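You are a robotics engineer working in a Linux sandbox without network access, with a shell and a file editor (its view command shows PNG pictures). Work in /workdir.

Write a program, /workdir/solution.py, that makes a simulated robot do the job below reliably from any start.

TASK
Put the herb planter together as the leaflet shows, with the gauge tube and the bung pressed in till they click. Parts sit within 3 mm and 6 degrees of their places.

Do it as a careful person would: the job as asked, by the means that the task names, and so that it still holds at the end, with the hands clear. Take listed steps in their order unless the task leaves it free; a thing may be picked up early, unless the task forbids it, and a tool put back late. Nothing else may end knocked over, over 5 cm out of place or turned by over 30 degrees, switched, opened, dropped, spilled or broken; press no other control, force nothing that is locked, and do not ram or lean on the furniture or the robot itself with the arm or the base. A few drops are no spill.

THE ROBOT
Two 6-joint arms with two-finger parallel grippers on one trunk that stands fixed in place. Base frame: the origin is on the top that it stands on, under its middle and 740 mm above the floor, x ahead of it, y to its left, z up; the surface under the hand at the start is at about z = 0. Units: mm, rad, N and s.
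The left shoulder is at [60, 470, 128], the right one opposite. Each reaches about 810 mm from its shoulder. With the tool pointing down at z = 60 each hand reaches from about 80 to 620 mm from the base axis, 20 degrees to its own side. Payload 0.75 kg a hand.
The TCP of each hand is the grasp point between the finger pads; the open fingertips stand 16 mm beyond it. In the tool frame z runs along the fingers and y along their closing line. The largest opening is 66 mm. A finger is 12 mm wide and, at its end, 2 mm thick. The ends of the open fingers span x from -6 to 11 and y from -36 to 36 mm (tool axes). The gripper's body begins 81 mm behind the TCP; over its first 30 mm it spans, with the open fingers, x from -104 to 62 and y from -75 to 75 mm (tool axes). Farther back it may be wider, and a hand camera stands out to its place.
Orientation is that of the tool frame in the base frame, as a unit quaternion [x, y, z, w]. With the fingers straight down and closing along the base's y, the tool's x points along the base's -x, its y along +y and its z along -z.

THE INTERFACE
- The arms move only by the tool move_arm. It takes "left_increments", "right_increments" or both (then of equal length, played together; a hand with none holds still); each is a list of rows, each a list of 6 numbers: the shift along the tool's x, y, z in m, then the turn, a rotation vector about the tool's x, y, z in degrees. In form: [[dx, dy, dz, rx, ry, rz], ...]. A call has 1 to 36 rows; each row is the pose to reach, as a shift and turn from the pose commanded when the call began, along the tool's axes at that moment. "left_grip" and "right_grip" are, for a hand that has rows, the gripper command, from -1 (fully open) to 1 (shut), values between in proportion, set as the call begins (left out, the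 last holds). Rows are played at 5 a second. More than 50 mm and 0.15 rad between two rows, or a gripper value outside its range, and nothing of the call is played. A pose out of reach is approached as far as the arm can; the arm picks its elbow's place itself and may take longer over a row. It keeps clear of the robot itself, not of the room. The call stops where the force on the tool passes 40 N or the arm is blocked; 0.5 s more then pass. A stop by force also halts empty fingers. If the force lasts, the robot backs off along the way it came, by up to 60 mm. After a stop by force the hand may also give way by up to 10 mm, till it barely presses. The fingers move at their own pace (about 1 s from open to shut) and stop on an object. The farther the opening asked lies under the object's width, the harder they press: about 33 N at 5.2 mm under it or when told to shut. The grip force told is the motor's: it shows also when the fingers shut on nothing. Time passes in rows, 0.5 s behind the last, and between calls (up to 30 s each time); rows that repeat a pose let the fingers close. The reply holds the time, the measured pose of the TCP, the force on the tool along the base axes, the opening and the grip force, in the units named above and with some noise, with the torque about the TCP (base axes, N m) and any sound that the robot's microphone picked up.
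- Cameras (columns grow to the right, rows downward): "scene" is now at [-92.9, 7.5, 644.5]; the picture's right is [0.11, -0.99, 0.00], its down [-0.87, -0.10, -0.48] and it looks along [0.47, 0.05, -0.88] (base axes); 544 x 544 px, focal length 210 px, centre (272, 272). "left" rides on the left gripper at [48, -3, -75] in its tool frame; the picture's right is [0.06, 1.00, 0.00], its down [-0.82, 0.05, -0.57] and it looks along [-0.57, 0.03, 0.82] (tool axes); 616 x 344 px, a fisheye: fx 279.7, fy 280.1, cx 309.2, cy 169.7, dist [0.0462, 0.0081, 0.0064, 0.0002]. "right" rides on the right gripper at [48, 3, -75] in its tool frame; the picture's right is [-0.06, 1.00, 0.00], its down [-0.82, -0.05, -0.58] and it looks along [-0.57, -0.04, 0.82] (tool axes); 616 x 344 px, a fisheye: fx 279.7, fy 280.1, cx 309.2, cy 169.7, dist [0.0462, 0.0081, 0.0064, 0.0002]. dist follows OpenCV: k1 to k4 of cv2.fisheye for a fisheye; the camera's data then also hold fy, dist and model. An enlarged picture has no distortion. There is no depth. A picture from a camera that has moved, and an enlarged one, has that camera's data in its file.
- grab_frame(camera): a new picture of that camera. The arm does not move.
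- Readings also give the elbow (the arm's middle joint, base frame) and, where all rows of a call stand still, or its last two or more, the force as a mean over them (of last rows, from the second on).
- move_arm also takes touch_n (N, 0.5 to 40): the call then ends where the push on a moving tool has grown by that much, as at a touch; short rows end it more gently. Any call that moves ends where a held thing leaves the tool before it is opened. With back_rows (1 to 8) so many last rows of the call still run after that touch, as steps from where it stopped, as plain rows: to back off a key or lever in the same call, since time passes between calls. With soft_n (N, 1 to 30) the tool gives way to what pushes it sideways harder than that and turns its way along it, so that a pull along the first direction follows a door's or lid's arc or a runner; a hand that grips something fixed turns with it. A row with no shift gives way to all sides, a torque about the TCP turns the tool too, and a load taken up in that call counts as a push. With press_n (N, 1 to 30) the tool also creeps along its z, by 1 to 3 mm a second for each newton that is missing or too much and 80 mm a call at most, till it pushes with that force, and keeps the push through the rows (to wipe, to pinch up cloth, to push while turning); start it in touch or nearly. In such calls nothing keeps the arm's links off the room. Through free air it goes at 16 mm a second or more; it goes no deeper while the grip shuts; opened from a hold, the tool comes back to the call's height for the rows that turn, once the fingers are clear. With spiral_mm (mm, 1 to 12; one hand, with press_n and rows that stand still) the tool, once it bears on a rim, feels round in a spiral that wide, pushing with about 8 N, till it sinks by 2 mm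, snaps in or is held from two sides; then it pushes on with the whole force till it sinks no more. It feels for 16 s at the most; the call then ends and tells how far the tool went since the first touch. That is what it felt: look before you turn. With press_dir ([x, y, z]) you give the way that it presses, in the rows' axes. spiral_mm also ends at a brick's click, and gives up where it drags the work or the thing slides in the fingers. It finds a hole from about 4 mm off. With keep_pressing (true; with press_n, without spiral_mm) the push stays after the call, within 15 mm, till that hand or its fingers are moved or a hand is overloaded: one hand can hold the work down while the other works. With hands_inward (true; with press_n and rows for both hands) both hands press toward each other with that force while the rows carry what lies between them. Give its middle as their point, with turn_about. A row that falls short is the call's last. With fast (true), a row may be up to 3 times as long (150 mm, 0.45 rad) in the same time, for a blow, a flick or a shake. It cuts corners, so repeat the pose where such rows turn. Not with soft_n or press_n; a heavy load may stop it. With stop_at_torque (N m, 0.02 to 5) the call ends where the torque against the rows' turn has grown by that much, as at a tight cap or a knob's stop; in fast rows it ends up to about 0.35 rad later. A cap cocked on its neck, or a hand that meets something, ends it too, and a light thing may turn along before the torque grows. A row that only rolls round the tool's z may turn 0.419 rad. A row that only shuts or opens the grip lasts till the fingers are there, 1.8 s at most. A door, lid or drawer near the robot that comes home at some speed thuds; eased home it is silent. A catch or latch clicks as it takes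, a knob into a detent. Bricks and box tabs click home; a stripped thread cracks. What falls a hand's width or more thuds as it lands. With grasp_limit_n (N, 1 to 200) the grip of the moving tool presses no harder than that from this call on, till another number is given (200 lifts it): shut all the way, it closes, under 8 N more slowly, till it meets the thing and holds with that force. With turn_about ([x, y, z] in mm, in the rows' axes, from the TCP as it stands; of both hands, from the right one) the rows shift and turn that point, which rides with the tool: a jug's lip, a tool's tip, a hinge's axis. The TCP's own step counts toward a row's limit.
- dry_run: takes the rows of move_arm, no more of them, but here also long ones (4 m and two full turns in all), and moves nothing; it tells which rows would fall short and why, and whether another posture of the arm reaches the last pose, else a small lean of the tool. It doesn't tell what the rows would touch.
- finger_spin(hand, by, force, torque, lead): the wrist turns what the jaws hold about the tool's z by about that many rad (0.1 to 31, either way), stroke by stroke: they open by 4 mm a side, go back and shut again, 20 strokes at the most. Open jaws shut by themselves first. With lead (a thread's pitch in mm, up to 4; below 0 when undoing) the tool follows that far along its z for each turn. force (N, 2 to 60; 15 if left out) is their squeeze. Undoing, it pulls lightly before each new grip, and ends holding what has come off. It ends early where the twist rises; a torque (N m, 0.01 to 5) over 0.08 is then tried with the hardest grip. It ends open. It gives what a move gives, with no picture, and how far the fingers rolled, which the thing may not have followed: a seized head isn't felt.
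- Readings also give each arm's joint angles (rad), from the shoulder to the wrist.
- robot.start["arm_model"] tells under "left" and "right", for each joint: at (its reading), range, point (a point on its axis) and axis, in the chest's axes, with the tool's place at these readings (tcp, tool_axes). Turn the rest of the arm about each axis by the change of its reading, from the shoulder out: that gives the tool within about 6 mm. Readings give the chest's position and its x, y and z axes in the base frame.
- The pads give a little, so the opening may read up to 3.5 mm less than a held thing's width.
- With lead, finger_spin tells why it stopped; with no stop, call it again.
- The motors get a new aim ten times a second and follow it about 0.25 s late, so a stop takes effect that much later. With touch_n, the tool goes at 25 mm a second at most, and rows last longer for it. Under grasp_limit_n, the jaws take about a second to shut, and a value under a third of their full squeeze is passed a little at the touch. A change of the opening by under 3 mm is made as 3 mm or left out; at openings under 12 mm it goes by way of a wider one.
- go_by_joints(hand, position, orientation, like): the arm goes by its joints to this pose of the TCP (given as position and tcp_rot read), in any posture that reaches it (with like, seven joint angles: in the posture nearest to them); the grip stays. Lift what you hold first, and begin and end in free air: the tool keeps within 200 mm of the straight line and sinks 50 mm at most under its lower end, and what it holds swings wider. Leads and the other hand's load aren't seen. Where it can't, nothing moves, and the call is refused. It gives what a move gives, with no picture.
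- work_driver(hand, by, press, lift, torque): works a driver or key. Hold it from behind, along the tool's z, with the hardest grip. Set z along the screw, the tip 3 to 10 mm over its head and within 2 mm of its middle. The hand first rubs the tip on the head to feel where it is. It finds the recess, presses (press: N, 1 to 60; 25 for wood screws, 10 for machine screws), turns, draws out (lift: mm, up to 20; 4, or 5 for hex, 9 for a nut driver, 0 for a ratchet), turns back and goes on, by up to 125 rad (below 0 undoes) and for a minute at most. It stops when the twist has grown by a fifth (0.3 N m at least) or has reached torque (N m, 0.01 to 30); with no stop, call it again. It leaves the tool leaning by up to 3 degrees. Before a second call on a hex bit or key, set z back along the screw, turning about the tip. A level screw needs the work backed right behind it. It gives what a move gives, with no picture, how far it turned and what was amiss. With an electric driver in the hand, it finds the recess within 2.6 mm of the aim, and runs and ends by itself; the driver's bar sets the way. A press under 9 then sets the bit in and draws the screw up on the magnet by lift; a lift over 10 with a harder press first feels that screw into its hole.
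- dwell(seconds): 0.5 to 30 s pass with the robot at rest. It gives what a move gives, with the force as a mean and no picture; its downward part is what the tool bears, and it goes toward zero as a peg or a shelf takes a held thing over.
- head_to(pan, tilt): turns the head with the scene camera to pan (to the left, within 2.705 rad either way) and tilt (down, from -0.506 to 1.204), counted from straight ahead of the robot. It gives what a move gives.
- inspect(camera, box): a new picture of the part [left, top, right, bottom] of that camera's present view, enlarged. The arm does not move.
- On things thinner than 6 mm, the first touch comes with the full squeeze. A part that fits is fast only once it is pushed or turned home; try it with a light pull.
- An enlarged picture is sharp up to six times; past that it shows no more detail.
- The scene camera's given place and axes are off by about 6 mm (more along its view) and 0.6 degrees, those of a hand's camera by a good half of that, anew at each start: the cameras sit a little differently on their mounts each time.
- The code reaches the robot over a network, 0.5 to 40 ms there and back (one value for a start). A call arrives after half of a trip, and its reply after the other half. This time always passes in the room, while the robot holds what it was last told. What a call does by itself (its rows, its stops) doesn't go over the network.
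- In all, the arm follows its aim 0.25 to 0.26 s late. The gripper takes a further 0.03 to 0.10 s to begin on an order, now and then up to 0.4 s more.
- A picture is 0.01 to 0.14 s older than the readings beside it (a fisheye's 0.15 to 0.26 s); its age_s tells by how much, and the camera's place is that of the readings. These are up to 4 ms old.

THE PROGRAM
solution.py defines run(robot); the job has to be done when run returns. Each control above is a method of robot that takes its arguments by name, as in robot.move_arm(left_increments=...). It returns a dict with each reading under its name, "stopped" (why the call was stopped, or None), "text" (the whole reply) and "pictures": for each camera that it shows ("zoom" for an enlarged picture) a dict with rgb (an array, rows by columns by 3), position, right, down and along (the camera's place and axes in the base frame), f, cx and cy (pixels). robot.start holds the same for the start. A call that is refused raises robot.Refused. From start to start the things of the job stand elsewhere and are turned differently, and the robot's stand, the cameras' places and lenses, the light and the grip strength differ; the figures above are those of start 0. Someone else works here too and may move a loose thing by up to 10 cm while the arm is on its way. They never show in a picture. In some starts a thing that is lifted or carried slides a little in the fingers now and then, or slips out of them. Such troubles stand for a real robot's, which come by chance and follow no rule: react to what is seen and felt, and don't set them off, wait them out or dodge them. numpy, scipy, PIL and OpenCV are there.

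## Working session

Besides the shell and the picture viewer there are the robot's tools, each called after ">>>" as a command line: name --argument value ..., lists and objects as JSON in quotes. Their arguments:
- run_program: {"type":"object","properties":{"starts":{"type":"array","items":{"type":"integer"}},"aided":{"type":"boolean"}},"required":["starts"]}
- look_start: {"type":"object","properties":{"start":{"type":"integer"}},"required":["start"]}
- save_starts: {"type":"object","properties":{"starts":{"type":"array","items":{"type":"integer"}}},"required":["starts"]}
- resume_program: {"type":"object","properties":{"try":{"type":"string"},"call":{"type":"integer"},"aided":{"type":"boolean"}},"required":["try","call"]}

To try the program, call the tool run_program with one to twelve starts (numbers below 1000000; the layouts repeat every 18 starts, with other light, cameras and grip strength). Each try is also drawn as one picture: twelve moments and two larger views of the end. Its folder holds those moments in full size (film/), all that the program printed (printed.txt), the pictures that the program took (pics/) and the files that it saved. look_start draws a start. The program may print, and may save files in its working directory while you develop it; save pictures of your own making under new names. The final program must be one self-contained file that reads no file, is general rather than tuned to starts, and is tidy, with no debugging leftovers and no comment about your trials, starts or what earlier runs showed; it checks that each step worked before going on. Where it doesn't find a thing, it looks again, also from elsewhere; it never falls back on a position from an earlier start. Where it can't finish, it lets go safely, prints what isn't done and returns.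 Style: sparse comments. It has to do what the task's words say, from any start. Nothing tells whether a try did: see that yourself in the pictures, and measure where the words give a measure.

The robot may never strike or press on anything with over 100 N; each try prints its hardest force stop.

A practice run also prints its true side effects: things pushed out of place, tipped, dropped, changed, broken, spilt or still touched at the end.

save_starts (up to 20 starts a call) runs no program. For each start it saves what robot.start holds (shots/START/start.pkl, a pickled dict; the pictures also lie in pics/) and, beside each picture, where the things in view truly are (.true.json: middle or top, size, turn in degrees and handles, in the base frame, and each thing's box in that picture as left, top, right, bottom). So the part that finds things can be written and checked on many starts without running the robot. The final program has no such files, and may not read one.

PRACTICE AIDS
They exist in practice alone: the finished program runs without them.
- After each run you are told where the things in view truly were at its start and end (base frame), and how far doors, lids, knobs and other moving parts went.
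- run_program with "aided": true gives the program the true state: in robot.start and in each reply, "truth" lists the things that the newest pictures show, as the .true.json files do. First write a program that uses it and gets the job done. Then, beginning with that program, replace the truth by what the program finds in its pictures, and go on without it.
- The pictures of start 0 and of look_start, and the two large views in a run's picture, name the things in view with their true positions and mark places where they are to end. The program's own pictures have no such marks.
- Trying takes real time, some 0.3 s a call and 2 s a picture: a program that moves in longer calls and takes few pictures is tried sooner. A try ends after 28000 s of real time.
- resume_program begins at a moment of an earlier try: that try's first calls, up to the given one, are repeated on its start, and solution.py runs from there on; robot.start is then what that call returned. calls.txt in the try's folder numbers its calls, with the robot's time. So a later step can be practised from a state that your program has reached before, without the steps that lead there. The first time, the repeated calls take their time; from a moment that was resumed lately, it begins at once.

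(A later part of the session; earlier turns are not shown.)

```bash
cd /workdir && cat dev/b_vision.py
```

```text
# ---------------------------------------------------------------- pictures

OPPONENT = np.array([[1 / 3, 1, 0.5], [1 / 3, -1, 0.5], [1 / 3, 0, -1]], np.float32)
MAT = np.array([128, 136, 118], np.float32)
# Mean, spread and correlations of each material in log brightness, red against green and yellow against blue.
COLOURS = (
    ("mat", (-0.17, -0.069, 0.090), (0.26, 0.022, 0.024), (0.1, -0.3, 0.09)),
    ("deck", (0.15, -0.045, -0.022), (0.09, 0.020, 0.024), (0.0, 0.0, 0.08)),
    ("deck", (-0.40, -0.055, -0.010), (0.25, 0.024, 0.030), (0.0, 0.0, 0.08)),
    ("well", (-0.54, -0.007, 0.100), (0.23, 0.022, 0.032), (0.0, -0.3, 0.53)),
    ("wood", (0.17, 0.129, 0.289), (0.25, 0.054, 0.061), (-0.2, -0.3, 0.83)),
    ("white", (0.47, -0.005, 0.035), (0.09, 0.028, 0.040), (0.0, 0.0, 0.40)),
    ("grey", (0.10, 0.010, 0.110), (0.18, 0.032, 0.045), (-0.1, -0.4, 0.54)),
    ("red", (-0.39, 0.943, 0.570), (0.29, 0.233, 0.130), (-0.4, -0.4, 0.97)),
    ("green", (-0.20, -0.443, 0.195), (0.30, 0.085, 0.050), (0.1, -0.5, -0.27)),
    ("green", (-1.15, -0.380, 0.340), (0.25, 0.130, 0.070), (0.0, 0.0, 0.00)),
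    ("yellow", (-0.21, 0.217, 0.830), (0.32, 0.070, 0.106), (-0.4, -0.1, 0.66)),
    ("leaf", (-0.75, -0.424, 0.497), (0.41, 0.135, 0.137), (0.2, 0.2, -0.41)),
    ("soil", (-0.67, 0.133, 0.189), (0.33, 0.035, 0.028), (0.2, 0.0, 0.32)),
    ("blue", (-0.35, -0.233, -0.375), (0.35, 0.055, 0.081), (-0.4, -0.4, 0.85)),
    ("orange", (-0.42, 0.637, 0.697), (0.33, 0.126, 0.079), (-0.4, -0.2, 0.86)),
    ("black", (-1.3, 0.0, 0.03), (0.25, 0.04, 0.06), (0.0, 0.0, 0.3)),
)
# Other colours that may show where a material is, and how much they count.
KIN = {"white": {"grey": 0.75, "well": 0.3}, "glass": {"deck": 1, "white": 0.7, "grey": 0.7, "well": 0.7},
       "leaf": {"green": 0.5, "soil": 0.5}, "wood": dict.fromkeys(("yellow", "orange", "blue", "leaf", "soil"), 0.5)}


def classify(colour):
    """For each material, how likely (0 to 255) each pixel shows it."""
    level = colour[..., :1] + 15
    tone = np.concatenate([np.log(level / 142), colour[..., 1:] / level], -1)
    density = {"glass": 0}
    for material, mean, spread, (a, b, c) in COLOURS:
        whiten = inv(np.linalg.cholesky(np.array([[1, a, b], [a, 1, c], [b, c, 1]]) * np.outer(spread, spread)))
        miss = cv2.transform(tone, np.c_[whiten, -whiten @ mean])
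        fall = cv2.pow(1 + cv2.transform(miss * miss, np.full((1, 3), 0.2)), -4)
        density[material] = density.get(material, 0) + float(np.linalg.det(whiten)) * fall
    total = (sum(density.values()) + 0.05) / 255
    return {material: ((value + sum(k * density[m] for m, k in KIN.get(material, {}).items())) / total).astype(np.uint8)
            for material, value in density.items()}


def sample(image, pixels):
    rows = pixels.reshape(len(pixels), -1, 2).astype(np.float32)
    out = np.concatenate([cv2.remap(image, rows[k:k + 30000], None, cv2.INTER_LINEAR) for k in range(0, len(rows), 30000)])
    return out.reshape(pixels.shape[:-1] + image.shape[2:])


class Picture:
    """A picture balanced on the mat's colour. jaws is (tool pose in the camera's frame, opening)."""

    def __init__(self, data, pose, world, mat=MAT, jaws=None):
        self.pose = pose
        self.focal = np.array([data["f"], data.get("fy", data["f"])], np.float32)
        self.centre = np.array([data["cx"], data["cy"]], np.float32) - 0.5
        self.bend = data.get("dist")
        self.rgb = data["rgb"]
        self.jaws = jaws and (jaws[0], fingers(jaws[1]))
        floor = box(np.arange(0, 560, 10), np.arange(-600, 600, 10), [0])
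        floor = floor[self.shows(world, floor)]
        if len(floor) > 60:
            mat = np.median(sample(self.rgb, self.project(carry(inv(pose), floor))), 0) + 1
        self.mat = mat
        self.colour = cv2.GaussianBlur((self.rgb * (MAT / mat)).astype(np.float32) @ OPPONENT, (0, 0), 0.8)
        self.odds = classify(self.colour)

    def project(self, points):
        """Pixels of points given in the camera's frame."""
        if self.bend is None:
            scale = 1 / np.maximum(points[..., 2], 1)
        else:
            r = np.hypot(points[..., 0], points[..., 1]) + 1e-6
            angle = np.arctan2(r, points[..., 2])
            scale = angle * np.polyval([*self.bend[::-1], 1], angle * angle) / r
        return self.centre + self.focal * points[..., :2] * scale[..., None]

    def shows(self, world, points, camera=None):
        """Which points of the base frame are in the picture and hidden by nothing."""
        camera = self.pose if camera is None else camera
        pixels = self.project(carry(inv(camera), points))
        seen = ((pixels > 5) & (pixels < np.array(self.rgb.shape[1::-1]) - 6)).all(1)
        screens = [(SHAPES[name], T, -0.8) for name, T in world.items()]
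        if self.jaws:
            screens.append((self.jaws[1], camera @ self.jaws[0], 1.5))
        for shape, T, margin in screens:
            seen[seen] = ~shape.hides(carry(inv(T), points[seen]), spot(inv(T), camera[:3, 3]), margin)
        return seen

    def masked(self, world, names):
        """A copy in which the named things show neither white nor glass."""
        mask = np.ones(self.rgb.shape[:2], np.uint8)
        for name in set(names) & set(world):
            T = inv(self.pose) @ world[name]
            points, _, faces = outline(SHAPES[name], inv(T)[:3, 3], 2.5)
            cv2.fillPoly(mask, [self.project(carry(T, points[faces == 0])).round().astype(np.int32)], 0)
        mask, other = cv2.erode(mask, np.ones((3, 3), np.uint8)), copy.copy(self)
        other.odds = {**self.odds, **{material: self.odds[material] * mask for material in ("white", "glass")}}
        return other


def outline(shape, eye, step):
    """Points and directions along the outline of each face as seen from eye, and their faces."""
    points, ways, faces = [], [], []
    for index, (material, corners) in enumerate(shape.faces):
        if material == "leaf":
            continue
        rays = unit(corners - eye)
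        axis = unit(rays.mean(0))
        across = unit(np.cross(axis, [0.36, 0.48, 0.8] if abs(axis @ [0.36, 0.48, 0.8]) < 0.9 else [1, 0, 0]))
        image = rays @ np.c_[across, np.cross(axis, across)] / np.maximum(rays @ axis, 0.05)[:, None]
        ring = corners[cv2.convexHull((1000 * image).astype(np.float32), returnPoints=False)[:, 0]]
        sides = np.roll(ring, -1, 0) - ring
        ends = np.r_[0, np.cumsum(norm(sides, axis=1))]
        count = int(np.clip(ends[-1] / step, 16, 90))
        marks = (np.arange(count) + 0.5) * ends[-1] / count
        k = np.searchsorted(ends, marks) - 1
        points.append(ring[k] + unit(sides[k]) * (marks - ends[k])[:, None])
        ways.append(unit(sides[k]) * (-1 if material == "hole" else 1))
        faces += [index] * count
    return np.vstack(points), np.vstack(ways), np.array(faces)


def trace(picture, camera, world, name, reach):
    """Look for a thing's edges within reach (mm) of where they should be.

    Returns the outline points, how a twist of the thing moves them, how far off (pixels) and how clear each edge is.
    """
    shape, T = SHAPES[name], inv(camera) @ world[name]
    points, ways, faces = outline(shape, inv(T)[:3, 3], 2.5)
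    seen = picture.shows(world, carry(world[name], points), camera)
    if seen.sum() < 6:
        return None
    points, ways, faces = points[seen], ways[seen], faces[seen]
    local = carry(T, points)
    pixels = picture.project(local)
    slopes = (picture.project(local[:, None] + 0.1 * T[:3, :3].T) - pixels[:, None]) / 0.1
    along = unit(np.einsum("nk,nkj->nj", ways, slopes))
    outward = along[:, ::-1] * [1, -1]
    gain = np.einsum("nkj,nj->nk", slopes, outward)
    width = np.clip(reach * norm(gain, axis=1), 2.5, 70)
    steps = np.arange(-int(width.max()) - 4, int(width.max()) + 5)
    line = pixels[:, None] + steps[:, None] * outward[:, None]
    strip = sum(sample(picture.colour, line + k * along[:, None]) for k in (-1.5, 0, 1.5)) / 3
    slope = norm((strip[:, 4:-2] - strip[:, 2:-4]) * [1, 0.8, 0.8], axis=2)
    alike = np.zeros(strip.shape[:2])
    for index in np.unique(faces):
        material = [material for material, _ in shape.faces[:index + 1] if material != "hole"][-1]
        odds = sample(picture.odds[material], line[faces == index]) / 255
        alike[faces == index] = 0.5 + 0.5 * odds if material == "glass" else np.sqrt(odds)
    clear = (slope / (slope + 8) * (0.1 + 0.9 * alike[:, :-6]) * (1 - 0.5 * alike[:, 6:]))[:, 1:-1]
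    steps = steps[4:-4]
    inside = ((line > 3) & (line < np.array(picture.rgb.shape[1::-1]) - 4)).all(2)[:, 4:-4]
    peaks = (slope[:, 1:-1] >= slope[:, :-2]) & (slope[:, 1:-1] > slope[:, 2:]) & (abs(steps) <= width[:, None]) & inside
    clear = clear * peaks
    k = (clear * np.exp(-1.5 * (steps / width[:, None]) ** 2)).argmax(1)
    a, b, c = (slope[np.arange(len(k)), k + j] for j in range(3))
    miss = steps[k] + np.clip(0.5 * (a - c) / np.minimum(a - 2 * b + c, -1e-6), -0.5, 0.5)
    return points, np.c_[gain, np.cross(points, gain)], miss, clear[np.arange(len(k)), k], width, faces


def adjust(pictures, names, model, spread, reaches, start=0.0):
    """Fit x, with the given spread about zero, so that the named things' edges match the pictures.

    model(x) gives the cameras' poses and the world. Returns x and, for each picture and thing, (support, points seen).
    """
    spread = np.asarray(spread, float)
    x = np.zeros(len(spread)) + start
    for reach in reaches:
        cameras, world = model(x)
        nudged = [model(x + 0.01 * row) for row in np.diag(spread)]
        rows, misses, clears, widths, support = [], [], [], [], {}
        for k, picture in enumerate(pictures):
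            for name in names:
                found = trace(picture, cameras[k], world, name, reach)
                support[k, name] = 0, 0
                if found is None:
                    continue
                _, moves, miss, clear, width, _ = found
                change = inv(world[name]) @ cameras[k] @ inv([c[k] for c, _ in nudged]) @ [w[name] for _, w in nudged]
                rates = np.c_[change[:, :3, 3], (change[:, [2, 0, 1], [1, 2, 0]] - change[:, [1, 2, 0], [2, 0, 1]]) / 2] / 0.01
                rows.append(moves @ rates.T)
                misses.append(miss)
                clears.append(clear * min(1, 120 / len(miss)))
                widths.append(width)
                support[k, name] = np.mean(np.minimum(1, clear / 0.35) / (1 + (2.5 * miss / width) ** 4)), len(miss)
        if not rows:
            break
        rows, miss, clear, noise = np.vstack(rows), np.hstack(misses), np.hstack(clears), np.hstack(widths) / 4
        step = np.zeros(len(x))
        for round_ in (2, 1.5, 1, 1):
            weight = clear / noise ** 2 / (1 + ((miss - rows @ step) / (round_ * noise)) ** 2)
            step = np.linalg.solve((rows.T * weight) @ rows + np.eye(len(x)), rows.T @ (weight * miss) - x / spread)
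        x = x + step * spread
    return x, support


def stitch(whole, tiles):
    """One large picture from the scene camera's whole view and enlarged parts of it."""
    data = {"f": 720.0, "cx": 680.0, "cy": 480.0}

    def warp(source, image):
        scale = data["f"] / source["f"]
        matrix = np.c_[scale * np.eye(2), [data[c] - 0.5 - scale * (source[c] - 0.5) for c in ("cx", "cy")]]
        return cv2.warpAffine(image, matrix, (1360, 1100), flags=cv2.INTER_CUBIC)

    base = warp(whole, whole["rgb"].astype(np.float32))
    data["rgb"] = base.copy()
    for tile in tiles:
        part = warp(tile, tile["rgb"].astype(np.float32))
        inner = warp(tile, np.pad(np.ones(np.subtract(tile["rgb"].shape[:2], 8), np.float32), 4)) > 0.9
        data["rgb"][inner] = part[inner] * np.median((base[inner][::50] + 1) / (part[inner][::50] + 1), 0)
    data["rgb"] = data["rgb"].clip(0, 255).astype(np.uint8)
    return data


# ---------------------------------------------------------------- finding things

FLATS = ("leaflet", "tank", "deck", "gauge board", "seedling board")
# The tilts (degrees) at which each part can rest.
POSTURES = {"float": (0, 90), "tube": (0, 92, 180), "bung": (0, 90, 180), **dict.fromkeys(POTS, (0, 77, 90))}


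def probes(name):
    """Groups of points (material, points, weight): on the thing its material shows, beside it not."""
    shape = SHAPES[name]
    material, corners = shape.faces[0]
    if name == "leaflet":
        def front(xs, ts):
            return np.array([[x, 96 * t - 96, 265 * t] for x in xs for t in ts])
        return [(material, front(np.linspace(-195, 195, 8), (0.04, 0.2, 0.5)), 1),
                (material, np.r_[front((-225, 225), (0.05, 0.2, 0.35)), front(np.linspace(-190, 190, 6), [-0.06])], -1)]
    if not shape.profile:
        x, y, z = corners.max(0)
        inner = box(np.linspace(6 - x, x - 6, 11), (6 - y, 0, y - 6), [z])
        outer = np.r_[box(np.linspace(-x, x, 6) * 0.9, (-y - 8, y + 8), [z]), box((-x - 8, x + 8), (-y / 2, 0, y / 2), [z])]
        if name == "deck":
            holes = np.array(list(HOLES.values()))
            inner = inner[(norm(inner[:, None, :2] - holes[:, :2], axis=2) > holes[:, 2] + 3).all(1)]
            return [(material, inner, 1), (material, outer, -0.5), (material, holes * [1, 1, 0] + z * UP, -0.5)]
        well = [(material, lathe([(15.3, 25), (15.3, 20)], SEATS["float"], 12), -0.4)] if name == "tank" else []
        return [(material, inner, 1), (material, outer, -1), *well]
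    groups, spots = [], ((0.2, -0.6), (0, 0), (0.2, 0.6)) if name == "bung" else ((0.6, -0.7), (0.9, 0), (0.6, 0.7))
    for material, profile in shape.profile:
        radii, heights = np.transpose(profile)
        zs = np.linspace(heights[0], heights[-1], 2 * int(1 + (heights[-1] - heights[0]) // 16) + 1)[1::2]
        rings = [(np.interp(z, heights, radii), z) for z in zs]
        weight = {"glass": 0.1, "white": 0.4}[material] if name == "tube" else 1 / len(shape.profile)
        if material == "leaf":
            groups.append((material, lathe([(6, z) for z in zs], sides=3), weight))
            continue
        groups.append((material, np.array([[r * c, r * s, z] for r, z in rings for c, s in spots]), weight))
        groups.append((material, np.array([[0, s * (r + 3.5), z] for r, z in rings for s in (-1, 1)]), -0.6 * weight))
    return groups


def facing(picture, name, poses):
    """Round parts turned about their axes so that their x looks at the camera."""
    if name not in PARTS:
        return poses
    eye = np.einsum("...ij,...i->...j", poses[..., :3, :3], picture.pose[:3, 3] - poses[..., :3, 3])
    return poses @ spin(2, np.arctan2(eye[..., 1], eye[..., 0]))


def colour_scores(picture, name, poses):
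    T = (inv(picture.pose) @ facing(picture, name, poses)).astype(np.float32)
    return sum(weight / 255 * sample(picture.odds[material], picture.project(carry(T, points.astype(np.float32)))).mean(1)
               for material, points, weight in probes(name))


def agreement(picture, world, name, T):
    """How well the colours fit what can be seen of a thing at T, 1 at best."""
    world, T, total, most = without(world, name), facing(picture, name, T), 0, 0.05
    for material, points, weight in probes(name):
        points = carry(T, points)
        seen = picture.shows({**world, name: T} if weight < 0 and name in PARTS else world, points)
        odds = sample(picture.odds[material], picture.project(carry(inv(picture.pose), points))[None])[0] / 255
        total += weight * np.mean(odds * seen)
        most += max(weight, 0) * seen.mean()
    return max(0, total / most)


def ground(world, xy, margin=0.0):
    """The height of what a thing at xy would rest on."""
    height = np.zeros(len(xy))
    for name in set(world) & set(FLATS[1:]):
        local = carry(inv(world[name]), np.c_[xy, height])[:, :2]
        top = 4 if name == "tank" else SHAPES[name].high[2]
        over = (abs(local) < SHAPES[name].high[:2] + margin).all(1)
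        height = np.maximum(height, over * (world[name][2, 3] + top))
    return height


def heart(name):
    """The middle of a thing without its leaves."""
    return np.array([0, 0, 26.0]) if name in POTS else SHAPES[name].middle


def resting(name, tilt):
    """The pose of a thing that rests at this tilt (degrees) on z = 0, its middle over the origin."""
    T = spin(1, np.radians(tilt)) @ shift(-heart(name))
    solid = np.vstack([corners for material, corners in SHAPES[name].faces if material != "leaf"])
    return shift(-UP * (carry(T, solid)[:, 2].min() if tilt else T[2, 3])) @ T


def guesses(picture, world, name, area, level):
    """The poses within area (x and y ranges) whose colours fit best, unlike each other. Flat things lie at level."""
    step = 8 if name in FLATS else 5 if name in POTS else 2.5
    xy = box(*[np.arange(*limits, step) for limits in area], [0])[:, :2]
    key = {"float": "red", "tube": "white"}.get(name, SHAPES[name].faces[0][0])
    radius = {"leaflet": 100, "bung": 6, "float": 40}.get(name, 30)
    near = cv2.dilate(cv2.blur(picture.odds[key], (3, 3)), np.ones((int(
        2 * radius * picture.focal[0] / norm(picture.pose[:3, 3] - [*xy.mean(0), 0])) + 1,) * 2, np.uint8))
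    found = []
    for tilt in POSTURES.get(name, [0]):
        places = np.c_[xy, np.full(len(xy), level) if name in FLATS else ground(world, xy, -3 if tilt % 180 else 4)]
        rest = resting(name, tilt)
        tops = places + spot(rest, heart(name)) + 8 * UP
        good = sample(near, picture.project(carry(inv(picture.pose), tops))[:, None])[:, 0] > 110
        places = places[good][picture.shows({k: world[k] for k in ("leaflet", "stand") if k in world}, tops[good])]
        turns = (np.radians(np.arange(-126, -53, 4)) if name == "leaflet" else np.arange(60) * np.pi / 30 if name in FLATS
                 else np.arange(32) * np.pi / 16 if tilt % 180 else [0])
        for turn in turns if len(places) else ():
            poses = shift(places) @ (spin(2, turn) @ rest)
            score = colour_scores(picture, name, poses)
            found += [(score[k], tilt, poses[k]) for k in np.argsort(-score)[:6]]
    found.sort(key=lambda entry: -entry[0])
    sockets = {"tube": [(0, 0, 9.8)], "bung": [(0, 70, 9), (0, -70, 9)]}.get(name, ()) if "gauge board" in world else ()
    chosen = [(None, world["gauge board"] @ shift(socket)) for socket in sockets]
    ends = box([0], [0], [0, 60]) if name in PARTS else box([-100, 100], [0], [0])
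    for score, tilt, T in found:
        alike = [other for lean, other in chosen if lean == tilt]
        if (score > max(0.1, found[0][0] - 0.5) and len(alike) < (2 if tilt % 180 == 0 and name in PARTS else 5)
                and all(norm(carry(T - other, ends), axis=1).max() > 4 * step for other in alike)):
            chosen.append((tilt, T))
    return [T for _, T in chosen]


def refine(pictures, world, name, T, spread, reaches):
    """Move a thing from T so that its edges match. spread is for x, y, z, tilt and turn. Returns (support, pose)."""
    centre = shift(spot(T, heart(name)))

    def model(x):
        return [p.pose for p in pictures], {**world, name: centre @ twist(x) @ inv(centre) @ T}
    x, support = adjust(pictures, [name], model, np.array(spread)[[0, 0, 1, 2, 2, 3]] + 1e-4, reaches)
    shares, counts = np.minimum(list(support.values()), 60).T
    return shares @ counts / (counts.sum() + 8), model(x)[1][name]


def locate(pictures, world, name, area, known=(), lift=0.0, level=0.0):
    """The best (score, pose) of a thing in the first picture, among the known poses and a search of the area."""
    world, best = without(world, name), (0.0, None)
    for T in [*known, *(guesses(pictures[0], world, name, area, level) if area else ())]:
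        if name in FLATS:
            support, T = refine(pictures, world, name, T, (15, lift, 0, 0.1), (20, 14, 9, 6, 4, 3))
        else:
            lying = 30 < tilt_of(T) < 150
            reaches = np.array([8, 6, 4, 3, 2, 2]) * (1 if name in POTS else 0.7)
            support, T = refine(pictures, world, name, T, (5, 1 + lift, 0.07 if lying else 0.01, 0.2), reaches)
        score = support * np.sqrt(agreement(pictures[0], world, name, T))
        apart = name not in FLATS[3:] or all(norm((T - world[k])[:2, 3]) > 70 for k in set(world) & set(FLATS[3:]))
        if score > best[0] and apart:
            best = score, T
    return best
```

```bash
cd /workdir && cat dev/c_plan.py
```

```text
# ---------------------------------------------------------------- planning

PAD = 3.4
# Where each part can be held: the height on its axis, its width there and the cost of that choice.
HOLDS = {"float": [(78, 11.8, 0), (18, 24.9, 2)], "tube": [(56, 22, 0), (42, 22, 1), (28, 22, 2), (10.7, 28.8, 3)],
         "bung": [(17.5, 24.8, 0)], "deck": [(10, 19.7, 0)], **dict.fromkeys(POTS, [(47.5, 54, 0)])}
WEB = 5.5
# The leans (degrees, towards the camera) of a part in the fingers with which it may be fitted.
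FITTING = {"float": (-35, 15), "tube": (-30, 15), "bung": (-30, 20), "deck": (-40, 40), **dict.fromkeys(POTS, (-45, 45))}
HOVERS = np.array([40, 60, 80, 100])

Grip = namedtuple("Grip", "part width opening lean cost")
Stop = namedtuple("Stop", "cost tool hover")
Move = namedtuple("Move", "cost name arm grip pick place goal")
Hold = namedtuple("Hold", "name arm grip")


@cache
def grips(name):
    """The ways to hold a part; part is its pose in the tool frame."""
    found = []
    for (height, width, cost), depth, lean in product(HOLDS[name], (4, 8, 11.5), range(-175, 181, 5)):
        part = shift([PAD, 0, depth]) @ spin(1, np.pi - np.radians(lean)) @ shift(-height * UP)
        if name == "deck":
            found += [Grip(part @ spin(2, s * np.pi / 2) @ shift([-WEB, 0, 0]), width, 38, lean, abs(lean) / 10 + depth / 4)
                      for s in (-1, 1) if abs(lean) <= 40]
            continue
        balls = hand_balls(width) * [1, 1, 1, 0]
        if (clearance({name: part}, np.eye(4), balls[:BODY.start], table=False) > -0.8
                and clearance({name: part}, np.eye(4), hand_balls(width)[BODY], table=False) > 5):
            found += [Grip(part, width, min(WIDEST, width + 2 * gap), lean, cost + depth / 6 + extra)
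                      for gap, extra in ((7, 0), (3, 2))]
    return found


def load_balls(name, part):
    """The held thing as balls in the tool frame."""
    balls = SHAPES[name].balls
    if name == "deck":
        balls = np.c_[box(np.linspace(-128, 128, 13), (-41, 0, 41), [6.5]), np.full(39, 8)]
    return np.c_[carry(part, balls[:, :3]), balls[:, 3]]


def stops(arm, world, name, T, options):
    """For each grip, the best way for the hand to stand when the part is at T, or None."""
    world = without(world, name)
    rolls = spin(2, np.arange(1 if name == "deck" else 48) * np.pi / 24)
    tools = (T @ rolls @ inv([grip.part for grip in options])[:, None]).reshape(-1, 4, 4)
    index = np.repeat(np.arange(len(options)), len(rolls))
    hands = {opening: hand_balls(opening) for opening in {grip.opening for grip in options}}
    hands = np.array([hands[grip.opening] for grip in options])
    cost = 3 * (1 + tools[:, 2, 2])

    def sift(measure, least, scale, weight):
        nonlocal tools, index, cost
        if len(tools):
            value = measure() - least
            good = value > 0
            tools, index, cost = tools[good], index[good], cost[good] + weight * np.exp(-value[good] / scale)

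    sift(lambda: -tools[:, 2, 2], 0.4, 1, 0)
    sift(lambda: np.minimum(arm.slack(tools), arm.slack(shift(HOVERS[0] * UP) @ tools)), 0.02, 0.08, 4)
    sift(lambda: clearance(world, tools, hands[index, TIPS], 8), 0.8, 1.5, 5)
    sift(lambda: arm.room(world, arm.joints(tools), hands[0, BODY], 25), 2, 6, 8)
    sift(lambda: clearance(world, tools, hands[index, FINGERS], 15), 0, 3, 8)
    for height in (12, 28):
        sift(lambda: clearance(world, shift(height * UP) @ tools, hands[index, :BODY.start], 8), 0.5, 2, 2)
    found = []
    for k, grip in enumerate(options):
        best = None
        for j in np.flatnonzero(index == k)[np.argsort(cost[index == k])][:3]:
            line = shift(np.outer(HOVERS, UP)) @ tools[j]
            gaps = clearance(world, line, np.r_[hands[k], load_balls(name, grip.part)], 22)
            gaps[arm.slack(line) < 0.02] = -1
            level = np.argmax(gaps - HOVERS / 20)
            total = cost[j] + (22 - gaps[level]) / 3
            if gaps[level] > 5 and (best is None or total < best.cost):
                best = Stop(total, tools[j], HOVERS[level])
            if gaps[level] > 20:
                break
        found.append(best)
    return found


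def seat_of(world, name):
    if name in HOLES:
        return world["deck"] @ shift(np.subtract(SEATS[name], SEATS["deck"]))
    return world["tank"] @ shift(SEATS[name])


class Planner:
    """Finds how to bring a part to its seat, by way of a free place on the table if need be."""

    def __init__(self, arms, world, name, hold=None):
        self.arms, self.world, self.name, self.hold = arms, world, name, hold
        self.seat = seat_of(world, name)

    def picks(self, T, options):
        if self.hold and T is self.world[self.name]:
            return {self.hold.arm: [(self.hold.grip, Stop(0, None, 0))]}
        found = {}
        for arm in self.arms:
            pairs = [pair for pair in zip(options, stops(arm, self.world, self.name, T, options)) if pair[1]]
            if pairs:
                found[arm] = pairs
        return found

    def best(self, picks, goal, fitting=False):
        """The cheapest move that starts with one of the picks and ends at goal."""
        moves = []
        low, high = FITTING[self.name] if fitting else (-180, 180)
        for arm, pairs in picks.items():
            pairs = [pair for pair in pairs if low <= pair[0].lean <= high]
            places = stops(arm, self.world, self.name, goal, [grip for grip, _ in pairs]) if pairs else ()
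            moves += [Move(grip.cost + pick.cost + place.cost + fitting * abs(grip.lean + 5) / 15,
                           self.name, arm, grip, pick, place, goal) for (grip, pick), place in zip(pairs, places) if place]
        return min(moves, key=lambda move: move.cost, default=None)

    def direct(self, T):
        low, high = FITTING[self.name]
        return self.best(self.picks(T, [grip for grip in grips(self.name) if low <= grip.lean <= high]), self.seat, True)

    def places(self):
        """Free places on the table, the handiest first."""
        points = box(np.arange(60, 400, 15), np.arange(-345, 346, 15), [0])
        posts = np.array([(0, 0, z, 0) for z in (8, 40)], float)
        room = clearance(without(self.world, self.name), shift(points), posts, 85, table=False)
        way = norm(points - self.world[self.name][:3, 3], axis=1) + 0.5 * norm(points - self.seat[:3, 3], axis=1)
        chosen = []
        for k in np.argsort(way - 6 * room):
            if room[k] > 55 and all(norm(points[k] - other) > 70 for other in chosen):
                chosen.append(points[k])
        return chosen

    def aside(self):
        """A move to a free place: upright if that can be done, else lying with its top turned another way."""
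        picks = self.picks(self.world[self.name], grips(self.name))
        picks = {arm: sorted(pairs, key=lambda pair: pair[0].cost + pair[1].cost) for arm, pairs in picks.items()}
        upright = {arm: [pair for pair in pairs if abs(pair[0].lean) < 68][:40] for arm, pairs in picks.items()}
        moves = []
        for place in self.places():
            move = self.best(upright, shift(place))
            onward = move and self.direct(move.goal)
            if onward:
                moves.append(move._replace(cost=move.cost + onward.cost / 2))
            if len(moves) == 3:
                break
        if moves and min(move.cost for move in moves) < 24:
            return min(moves, key=lambda move: move.cost)
        lying = resting(self.name, POSTURES[self.name][1])
        for place, (arm, pairs) in product(self.places()[:4], picks.items()):
            for turn in (-0.9, 0, 0.9):
                toward = np.arctan2(*(arm.shoulder - place)[1::-1]) + turn
                goal = flat(*place[:2], toward) @ lying
                move = self.best({arm: pairs[:25]}, goal)
                if move:
                    moves.append(move._replace(cost=move.cost + 14 + abs(turn)))
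        return min(moves, key=lambda move: move.cost, default=None)

    def next_move(self):
        direct = self.direct(self.world[self.name])
        if self.name == "deck" or direct and direct.cost < 22:
            return direct
        return min(filter(None, (direct, self.aside())), key=lambda move: move.cost + 5 * (move is not direct), default=None)
```

```bash
cd /workdir && cat dev/d_skills.py
```

```text
# ---------------------------------------------------------------- looking

TABLE = (-20, 560), (-480, 480)
# The least score at which a thing counts as seen.
SURE = {"leaflet": 0.25, "tank": 0.33, "deck": 0.42, "gauge board": 0.35, "seedling board": 0.35,
        "float": 0.36, "tube": 0.38, "bung": 0.42, **dict.fromkeys(POTS, 0.4)}


def marks_of(name, T):
    """Points that span a thing."""
    shape = SHAPES[name]
    if name in PARTS:
        return carry(T, shape.balls[shape.balls[:, 2] < (53 if name in POTS else 99), :3])
    return carry(T, slab(*shape.high[:2], 8, shape.high[2:], 8))


def apart(name, a, b):
    """How far any end of a thing is between two poses."""
    ends = box([0], [0], [0, 2 * heart(name)[2]]) if name in PARTS else box([-130, 130], [-45, 45], [0])
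    return norm(carry(a - b, ends), axis=1).max()


class Eyes:
    """Keeps the picture of the world up to date."""

    def __init__(self, robot):
        self.robot = robot
        self.arms = [Arm(robot, side) for side in ("left", "right")]
        self.world = {"stand": np.eye(4)}
        self.rng = np.random.default_rng(0)
        self.hold = None
        self.fitted = {}
        self.unsure = set()
        self.scores = {}
        self.scene = self.eye = None
        self.lenses = {arm: Picture(robot.start["pictures"][arm.name], arm.tool() @ arm.mount, self.world,
                                    jaws=(inv(arm.mount), WIDEST)) for arm in self.arms}

    def go(self, arm, q, opening=None, want=25.0, world=None):
        world, balls, pace = world or self.world, hand_balls(max(arm.opening, opening or 0)), 1.0
        if self.hold and self.hold.arm is arm:
            world, pace = without(world, self.hold.name), 0.6
            balls = np.r_[balls, load_balls(self.hold.name, self.hold.grip.part)]
        if norm((q - arm.q) * LEVER) > 15:
            arm.sweep(route(arm, world, q, balls, want), pace, opening=opening)
        elif opening is not None and abs(opening - arm.opening) > 3:
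            arm.wait(5, opening=opening)

    def park(self):
        for arm in self.arms:
            self.go(arm, arm.rest, want=35.0)

    def shoot_scene(self):
        whole = self.robot.grab_frame(camera="scene")["pictures"]["scene"]
        boxes = [np.array([u - 0.37, -0.33, u + 0.37, 0.41]) * whole["f"] + 272 for u in (-0.36, 0.36)]
        tiles = [self.robot.inspect(camera="scene", box=b.clip(0, 544).astype(int).tolist())["pictures"]["zoom"] for b in boxes]
        self.eye = camera_pose(whole) if self.eye is None else self.eye
        self.scene = Picture(stitch(whole, tiles), self.eye, self.world)

    def snap(self, arm, points=None):
        """A picture from the hand, enlarged round the points if there are any."""
        arm.wait(1)
        camera, lens = arm.tool() @ arm.mount, self.lenses[arm]
        if points is None:
            data = self.robot.grab_frame(camera=arm.name)["pictures"][arm.name]
        else:
            pixels, size = lens.project(carry(inv(camera), points)), np.array(lens.rgb.shape[1::-1])
            half = np.clip(np.ptp(pixels, axis=0).max() / 2 + 25, 70, 150)
            middle = np.clip((pixels.min(0) + pixels.max(0)) / 2, half, size - half)
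            window = np.r_[middle - half, middle + half].astype(int).tolist()
            data = self.robot.inspect(camera=arm.name, box=window)["pictures"]["zoom"]
        picture = Picture(data, camera, self.world, lens.mat, (inv(arm.mount), arm.opening))
        lens.mat = picture.mat
        return picture

    def viewpoints(self, arm, world, marks, places, back, gap):
        """Joint values that put the hand's axis through one of the places, and the share of the marks in view."""
        count, any_turn = 3000, lambda: spin(2, self.rng.uniform(-np.pi, np.pi, 3000))
        T = (shift(self.rng.choice(places, count)) @ any_turn() @ spin(1, np.pi - self.rng.uniform(0, 0.9, count))
             @ any_turn() @ shift([0, 0, -back]))
        T = T[arm.slack(T) > 0.05][:600]
        T = T[arm.room(world, arm.joints(T), hand_balls(WIDEST)[::2], gap) > gap - 1] if len(T) else T
        if not len(T):
            return np.zeros((0, 6)), np.zeros(0)
        cameras = T @ arm.mount
        u, v = np.moveaxis((self.lenses[arm].project(carry(inv(cameras), marks)) - [308, 172]) / 280, -1, 0)
        rays = cameras[:, None, :3, 3] - marks
        seen = (abs(u) < 0.95) & (abs(v) < 0.55) & ((v < 0.3 * abs(u) - 0.15) | (abs(u) < 0.25))
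        return arm.joints(T), (seen & (unit(rays)[..., 2] > 0.6) & (norm(rays, axis=-1) < 380)).mean(1)

    def calibrate(self):
        """Fit the scene camera and both arms' errors to the tank, the deck and the boards. Returns whether that held."""
        first, eye, shots = dict(self.world), self.eye, []
        names = [name for name in FLATS[1:] if name in first]
        spread = np.r_[ARM_SPREAD, ARM_SPREAD, 6, 6, 12, [0.012] * 3, [15, 15, 0.05] * len(names)]

        def model(x):
            for arm, error in zip(self.arms, x[:34].reshape(2, -1)):
                arm.correct(error)
            moved = {name: first[name] @ flat(*error) for name, error in zip(names, x[40:].reshape(-1, 3))}
            return [eye @ twist(x[34:40])] + [arm.tool(q) @ arm.mount for arm, q in shots], {**first, **moved}

        def fit(reaches, start):
            x, support = adjust(pictures, names, model, spread, reaches, start)
            (self.eye, *_), self.world = model(x)
            return x, support

        pictures = [self.scene]
        x, _ = fit((20, 14, 9, 6, 4, 3), 0.0)
        for arm in self.arms:
            room = {**self.world, "clutter": np.eye(4)}
            marks = np.vstack([marks_of(name, self.world[name]) for name in ("tank", "deck")])
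            places = self.rng.uniform([60, -30, 130], [400, 280, 190], (500, 3)) * [1, arm.side, 1] + marks.mean(0) * [0, 1, 0]
            q, share = self.viewpoints(arm, room, marks, places, 0, 25)
            q = q[share >= min(0.55, np.sort(share)[-25:][0])]
            unlike = norm((q[:, None] - q) * [2, 2, 1.5, 1, 1, 0.6], axis=2)
            todo = [unlike.sum(1).argmin()]
            while len(todo) < 6:
                todo.append(unlike[todo].min(0).argmax())
            k, reaches = todo[0], (40, 30, 22, 15, 10, 6, 4, 2)
            while todo:
                k = todo.pop(unlike[k, todo].argmin())
                self.go(arm, q[k], WIDEST, world=room)
                pictures.append(self.snap(arm))
                shots.append((arm, arm.q))
                x, support = fit(reaches, x)
                reaches = 15, 10, 6, 4, 2, 1.5
            self.go(arm, arm.rest, world=room)
        shares, counts = np.reshape(list(support.values()), (len(pictures), len(names), 2)).T
        return np.sort((shares * counts).sum(0) / (counts.sum(0) + 1))[1] > 0.4

    def prepare(self):
        for arm in self.arms:
            arm.sweep([arm.rest], opening=WIDEST)
        self.robot.head_to(pan=0, tilt=1.05)
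        for _ in range(4):
            self.shoot_scene()
            for name in FLATS:
                score, T = locate([self.scene], self.world, name, ((300, 720), TABLE[1]) if name == "leaflet" else TABLE, lift=8)
                if score > 0.7 * SURE[name]:
                    foot = T[:3, 3] + (self.eye - T)[:3, 3] * T[2, 3] / (T - self.eye)[2, 3]
                    self.world[name] = flat(*foot[:2], yaw_of(T))
            if "tank" in self.world and "deck" in self.world and self.calibrate():
                return
        raise Trouble("the cameras could not be matched to the tank and the deck")

    def find(self, name, views=(), area=TABLE):
        """Look for a thing in the scene picture and in the views: where it was, else all over the area."""
        known = [self.world[name]] if name in self.world else []
        level = DECK_SEAT * (name == "deck" and ("deck" in self.fitted or bool(known) and known[0][2, 3] > 30))
        lift = 4 if views else 0
        score, T = locate([self.scene, *views], self.world, name, None, known, lift)
        if score < 0.85 * self.scores.get(name, 1) or apart(name, T, known[0]) > 6:
            scene = self.scene.masked(self.world, ("tank", "leaflet", "float")) if name == "tube" else self.scene
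            other = locate([scene, *views], self.world, name, area, (), lift, level)
            if other[0] < SURE[name] and name == "tube":
                other = locate([self.scene, *views], self.world, name, area, (), lift)
            score, T = other if other[0] > score + 0.03 else (score, T)
        return (score, T) if score > SURE[name] else (0, None)

    def record(self, name, T):
        self.world[name] = T
        if name == "deck" and name in self.fitted:
            self.world["tank"] = T @ inv(self.fitted[name])
        if name == ("deck" if "deck" in self.fitted else "tank"):
            self.world.update({part: self.world["tank"] @ place for part, place in self.fitted.items()})

    def survey(self):
        """Look at everything from above with the arms out of the way."""
        self.park()
        self.shoot_scene()
        for name in FLATS + POTS + ("bung", "float", "tube"):
            if self.hold and name == self.hold.name or name in ("tank", "float") and "deck" in self.fitted:
                continue
            score, T = self.find(name, area=((300, 720), TABLE[1]) if name == "leaflet" else TABLE)
            if T is not None and name in self.world and apart(name, T, self.world[name]) < (2 if name in FLATS else 4):
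                self.scores[name] = score
            elif T is not None:
                self.scores[name] = score
                self.record(name, T)
                self.unsure |= {name} & set(PARTS)
            elif name in PARTS + ("deck",):
                self.unsure.add(name)

    def view(self, name, back=105):
        """A close picture of a thing, from the handiest place that shows it well."""
        marks, best = marks_of(name, self.world[name]), (np.inf,)
        middle = marks.mean(0)
        for arm in self.arms:
            if self.hold and self.hold.arm is arm:
                continue
            q, share = self.viewpoints(arm, self.world, marks, [middle], back, 35)
            cameras = arm.tool(q) @ arm.mount
            alike = unit(cameras[:, :3, 3] - middle) @ unit(self.eye[:3, 3] - middle)
            cost = norm((q - arm.q) * LEVER, axis=1) / 400 + 4 * (1 - share) + 10 * (alike - 0.8).clip(0)
            for k in np.argsort(cost)[:12]:
                shown = self.lenses[arm].shows(without(self.world, name), marks, cameras[k]).mean()
                best = min(best, (cost[k] + 6 * (1 - shown), arm, q[k]), key=lambda entry: entry[0])
        if len(best) == 1:
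            return None
        _, arm, q = best
        for other in self.arms:
            if other is not arm:
                self.go(other, other.rest, want=35.0)
        self.go(arm, q, WIDEST)
        return self.snap(arm, marks if name in PARTS else None)

    def examine(self, name, picture=None):
        """Settle where a thing is with a second view. Returns whether it was seen."""
        if name not in self.world:
            return False
        picture = picture or self.view(name)
        x, y, _ = spot(self.world[name], heart(name))
        before = self.scores.pop(name, None) if name not in self.fitted else None
        score, T = self.find(name, [picture] if picture else [], ((x - 70, x + 70), (y - 70, y + 70)))
        if T is None:
            return False
        self.scores[name] = before or score
        self.record(name, T)
        self.unsure.discard(name)
        return True


# ---------------------------------------------------------------- the job

ORDER = ("float", "deck", "tube", "bung") + POTS
SQUEEZE = {"float": 20, "deck": 200, "tube": 200, "bung": 200, **dict.fromkeys(POTS, 16)}
# From what height above its seat a part may first touch.
ENTRY = {"float": 24, "deck": 8, "tube": 34, "bung": 11, **dict.fromkeys(POTS, 42)}


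class Job(Eyes):
    def fetch(self, move):
        arm, name, grip, tool = move.arm, move.name, move.grip, move.pick.tool
        for other in self.arms:
            if other is not arm:
                self.go(other, other.rest, want=35.0)
        above = shift(move.pick.hover * UP) @ tool
        wide = clearance(self.world, above, hand_balls(WIDEST), 15) > 12
        self.go(arm, arm.joints(above), WIDEST if wide else grip.opening)
        T = self.world[name]
        picture = self.snap(arm, marks_of(name, T) if name in PARTS else None)
        support, seen = refine([picture], self.world, name, T, (3, 0.5, 0.01, 0.04 if name in PARTS else 0.02), (5, 3, 2, 1.5, 1.5))
        self.note("fetch", picture, name, seen, support, T)
        if support < 0.3 or agreement(picture, self.world, name, seen) < 0.25 or apart(name, seen, T) > 6:
            self.unsure.add(name)
            raise Trouble(f"the {name} is not where it was")
        tool = shift(spot(seen - T, spot(inv(grip.part), PAD * np.eye(3)[0]))) @ tool if name in PARTS else seen @ inv(T) @ tool
        self.world[name] = seen
        arm.wait(3, opening=grip.opening)
        if arm.lower(shift(UP) @ tool, 6) is not None and arm.miss(tool) > 3.5:
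            arm.rise(30)
            self.unsure.add(name)
            raise Trouble(f"the fingers met something on the way to the {name}")
        arm.settle(tool)
        self.note("grasp", arm, tool)
        arm.wait(8, opening=0, grasp_limit_n=SQUEEZE[name])
        self.note("shut", arm, tool)
        if not -5 < arm.opening - grip.width < 2.5:
            self.let_go(arm, name, grip.opening)
            raise Trouble(f"the fingers missed the {name}")
        self.hold = Hold(name, arm, grip._replace(part=self.squared(name, inv(arm.tool()) @ seen, grip)))
        self.fitted.pop(name, None)
        arm.rise(move.pick.hover)

    @staticmethod
    def squared(name, part, grip):
        """A held part's pose after the flat jaws have lined it up."""
        centre = spot(inv(grip.part), np.array([PAD, 0, 8]))
        lean = np.arctan2(part[0, 2], part[2, 2]) - np.arctan2(grip.part[0, 2], grip.part[2, 2])
        if name == "deck":
            place = spot(part, centre) * [1, 0, 1]
            return shift(place) @ spin(1, lean) @ pose(grip.part[:3, :3], [0, 0, 0]) @ shift(-centre)
        centre = centre * UP
        return shift(spot(part, centre) * [1, 0, 1]) @ spin(1, lean) @ pose(grip.part[:3, :3], [0, 0, 0]) @ shift(-centre)

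    def let_go(self, arm, name, opening, height=45):
        arm.wait(5, opening=opening)
        self.hold = None
        self.unsure.add(name)
        arm.rise(height)

    def check_hold(self):
        name, arm, grip = self.hold
        if arm.opening < grip.width - 6:
            self.hold = None
            self.unsure.add(name)
            raise Trouble(f"the {name} slipped out of the fingers")

    def sight(self, move):
        """See how the part lies in the fingers and where its place is now. Returns the goal."""
        name, arm, grip = self.hold
        fitting = tilt_of(move.goal) < 5 and apart(name, move.goal, seat_of(self.world, name)) < 1
        base = "deck" if name in HOLES else "tank"
        held = arm.tool() @ grip.part
        picture = self.snap(arm, np.r_[marks_of(name, held), marks_of(name, move.goal)[:8]] if name in PARTS else None)
        tool, pads = picture.pose @ inv(arm.mount), shift([PAD, 0, 8])

        def model(x):
            return [picture.pose], {**self.world, name: tool @ pads @ twist(x) @ inv(pads) @ grip.part}
        spread = (1, 0.3, 1, 0.01, 0.04, 0.01) if name == "deck" else (2, 0.3, 2, 0.005, 0.05, 0.005)
        x, support = adjust([picture], [name], model, spread, (5, 3, 2, 1.5, 1))
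        self.world[name] = model(x)[1][name]
        self.note("held", picture, name, self.world[name], support[0, name][0], tool @ grip.part, x)
        if support[0, name][0] > 0.3:
            self.hold = Hold(name, arm, grip._replace(part=inv(tool) @ self.world[name]))
        if not fitting:
            return move.goal
        if name != "deck":
            support, T = refine([picture], self.world, base, self.world[base], (2, 0.2, 0, 0.002), (4, 3, 2, 1.5))
            self.note("base", picture, base, T, support, self.world[base])
            if support < 0.3 or apart(base, T, self.world[base]) > 4:
                raise Trouble(f"the {base} is not where it was")
            return seat_of({**self.world, base: T}, name)
        return move.goal

    def deliver(self, move):
        name, arm, grip = self.hold
        roll = inv(move.goal) @ move.place.tool @ move.grip.part
        fitting = tilt_of(move.goal) < 5 and apart(name, move.goal, seat_of(self.world, name)) < 1
        tool = move.goal @ roll @ inv(grip.part)
        self.go(arm, arm.joints(shift(move.place.hover * UP) @ tool))
        self.check_hold()
        entry = ENTRY[name] if fitting else 3
        if entry + 12 < move.place.hover and not (fitting and name in ("deck", "float")):
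            arm.lower(shift((entry + 10) * UP) @ tool)
        goal = self.sight(move)
        tool = goal @ roll @ inv(self.hold.grip.part)
        arm.settle(shift((arm.tool() - tool)[2, 3] * UP) @ tool, 1.5, 3)
        clicks = arm.clicks
        arm.lower(shift((entry + 3) * UP) @ tool)
        arm.settle(shift((entry + 2) * UP) @ tool)
        self.note("entry", arm, shift((entry + 2) * UP) @ tool)
        arm.lower(shift(-4 * UP) @ tool, entry + 8)
        self.note("lowered", arm, tool)
        if fitting and name in ("tube", "bung"):
            for push in (8, 14, 19, 23, 27, 30, 33, 35):
                arm.step(shift((arm.tool() - tool)[2, 3] * UP) @ tool, push)
                self.note("push", arm, tool)
                if arm.clicks > clicks:
                    break
            arm.step(arm.tool())
        self.world[name] = arm.tool() @ self.hold.grip.part
        self.let_go(arm, name, grip.opening, move.place.hover)

    def seated(self, name):
        return name in self.world and apart(name, self.world[name], seat_of(self.world, name)) < 2.8

    def note(self, *what):
        pass

    def work(self):
        self.prepare()
        last, troubles = None, 0
        for _ in range(20):
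            try:
                picture = self.view(last) if last in self.unsure and last in self.world else None
                self.survey()
                if picture:
                    self.examine(last, picture)
                for name in sorted(self.unsure):
                    if not self.examine(name):
                        print("not found", name)
                for name in ORDER:
                    if name not in self.fitted:
                        if not self.seated(name) or self.hold and self.hold.name == name:
                            break
                        self.fitted[name] = inv(self.world["tank"]) @ self.world[name]
                        self.note("fitted", name)
                else:
                    break
                if self.hold:
                    name = self.hold.name
                    self.world[name] = self.hold.arm.tool() @ self.hold.grip.part
                self.note("world", name)
                move = Planner(self.arms, self.world, name, self.hold).next_move()
                if move is None:
                    print("no plan for", name)
                    break
                self.note("move", move)
                last = None
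                if not self.hold:
                    self.fetch(move)
                self.deliver(move)
                last = name
            except Trouble as trouble:
                print(trouble)
                troubles += 1
                if troubles > 4:
                    break
        self.park()


def run(robot):
    Job(robot).work()
```

```bash
cd /workdir && cat dev/e_debug.py
```

```text
import time as _time, pickle as _pickle, traceback as _tb
np.set_printoptions(precision=1, suppress=True, linewidth=200)
_NAMES={'planter tank':'tank','planter deck':'deck','basil seedling':'basil','chive seedling':'chive','cress seedling':'cress','level float':'float','gauge tube':'tube','filler bung':'bung','planter leaflet':'leaflet','gauge board':'gauge board','seedling board':'seedling board'}
_log=open('log.txt','w'); _S={'n':0,'calls':0,'truth':{},'clock':0}
def _say(*a):
    print(f"[{_S['calls']} {_S['clock']:.0f}s]",*a,file=_log,flush=True)
_print=print
def print(*a,**k):
    _print(*a,**k)
    if 'file' not in k: _say('PRINT',*a)
def _draw(pic,world,names,col):
    im=pic if isinstance(pic,tuple) else (pic,np.ascontiguousarray(pic.rgb[...,::-1]).copy()); p=im[0]
    for n in names:
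        if n not in world or not SHAPES[n].faces: continue
        T=inv(p.pose)@world[n]; P=outline(SHAPES[n],inv(T)[:3,3],2.5)[0]; P=P[p.shows(world,carry(world[n],P))]
        for u in p.project(carry(T,P)): cv2.circle(im[1],tuple(np.round(u*8).astype(int).tolist()),7,col,-1,cv2.LINE_AA,3)
    return im
def _save(tag,im):
    _S['n']+=1; f=f"d{_S['n']:03d}_{tag}.jpg"; cv2.imwrite(f,im); return f
class _Robot:
    def __init__(s,r): s.r=r; s.start=r.start; s.Refused=r.Refused
    def __getattr__(s,k):
        def f(**kw):
            r=getattr(s.r,k)(**kw); _S['calls']+=1; _S['clock']=r.get('clock',_S['clock'])
            for t in r.get('truth') or []:
                if t['name'] in _NAMES: _S['truth'][_NAMES[t['name']]]=t
            for l in r['text'].split('\n'):
                if not l.startswith(('clock','left_','right_','chest','head pan','left joints','right joints','stops so far')) and k=='move_arm': _say('   TEXT',l[:200])
            return r
        return f
def _vs(job,name):
    t=_S['truth'].get(name)
    if not t or name not in job.world: return ''
    T=job.world[name]; c=spot(T,np.array([0,0,t['size'][2]/2]))
    return f"{name} err {c-t['centre']} tilt {float(tilt_of(T)):.0f}/{t['tilt']} z {t['foot_top_z']}"
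def _note(self,kind,*a):
    if kind in('fetch','held','base'):
        pic,name,T,sup,T0=a[:5]; w={**self.world,name:T}
        im=_draw(_draw(pic,{**w,name:T0},[name],(255,0,0)),w,[name],(0,0,255))
        _say(kind,name,f'support {sup:.2f} agree {agreement(pic,self.world,name,T):.2f} moved',spot(T-T0,heart(name)),f'{apart(name,T,T0):.1f}',(a[5]*[1,1,1,57,57,57]) if len(a)>5 else '',_save(kind+'_'+name,im[1]))
    elif kind in('grasp','shut','entry','lowered','push'):
        arm,T=a; _say(kind,'err',(arm.tool()-T)[:3,3],np.degrees(untwist(inv(T)@arm.tool())[3:]),'F',arm.force,'open',arm.opening,'clicks',arm.clicks)
    elif kind=='move':
        m=a[0]; _say('MOVE',m.name,m.arm.name,'to',m.goal[:3,3],f'tilt {float(tilt_of(m.goal)):.0f} cost {m.cost:.1f} lean {m.grip.lean} open {m.grip.opening} hover {m.pick.hover} {m.place.hover} tooltilt {180-float(tilt_of(m.place.tool)):.0f}')
    elif kind=='world':
        _say('WORLD next',a[0],{k:round(float(v),2) for k,v in self.scores.items()},_save('world',_draw(self.scene,self.world,self.world,(0,0,255))[1][250:850,150:1210]))
        for n in self.world:
            if _vs(self,n) and (n==a[0] or not _S.get('w')): _say('    ',_vs(self,n))
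        _S['w']=1
    elif kind=='fitted':
        _say('FITTED',a[0],self.fitted[a[0]][:3,3],f'{float(tilt_of(self.fitted[a[0]])):.1f}',_vs(self,a[0]))
    else: _say(kind,*a)
Job.note=_note
_ex=Job.examine
def _examine(self,name,picture=None):
    T0=self.world.get(name); ok=_ex(self,name,picture); p=_S.get('pic') if picture is None else picture
    f=_save('exam_'+name,_draw(p,self.world,[name],(0,0,255))[1]) if p is not None else ''
    _say('examine',name,ok,self.world[name][:3,3] if ok else '',f'moved {apart(name,T0,self.world[name]):.1f}' if ok else '',f'seat off {(inv(seat_of(self.world,name))@self.world[name])[:3,3]}' if ok and name in ORDER and apart(name,self.world[name],seat_of(self.world,name))<30 else '',_vs(self,name),f); return ok
Job.examine=_examine
_sn=Job.snap
def _snap(self,*a):
    _S['pic']=_sn(self,*a); return _S['pic']
Job.snap=_snap
_adj=adjust
def adjust(pictures,names,*a,**k):
    x,s=_adj(pictures,names,*a,**k)
    if len(pictures)==13:
        sh,c=np.reshape(list(s.values()),(13,len(names),2)).T; _say('calib',((sh*c).sum(0)/(c.sum(0)+1)*100).round(),'\n',x[:34].reshape(2,-1)/ARM_SPREAD,x[34:40]*[1,1,1,57,57,57])
    return x,s
def run(robot):
    t=_time.process_time()
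    try: Job(_Robot(robot)).work()
    except Exception: _say(_tb.format_exc()); raise
    _say('END cpu',round(_time.process_time()-t))
```

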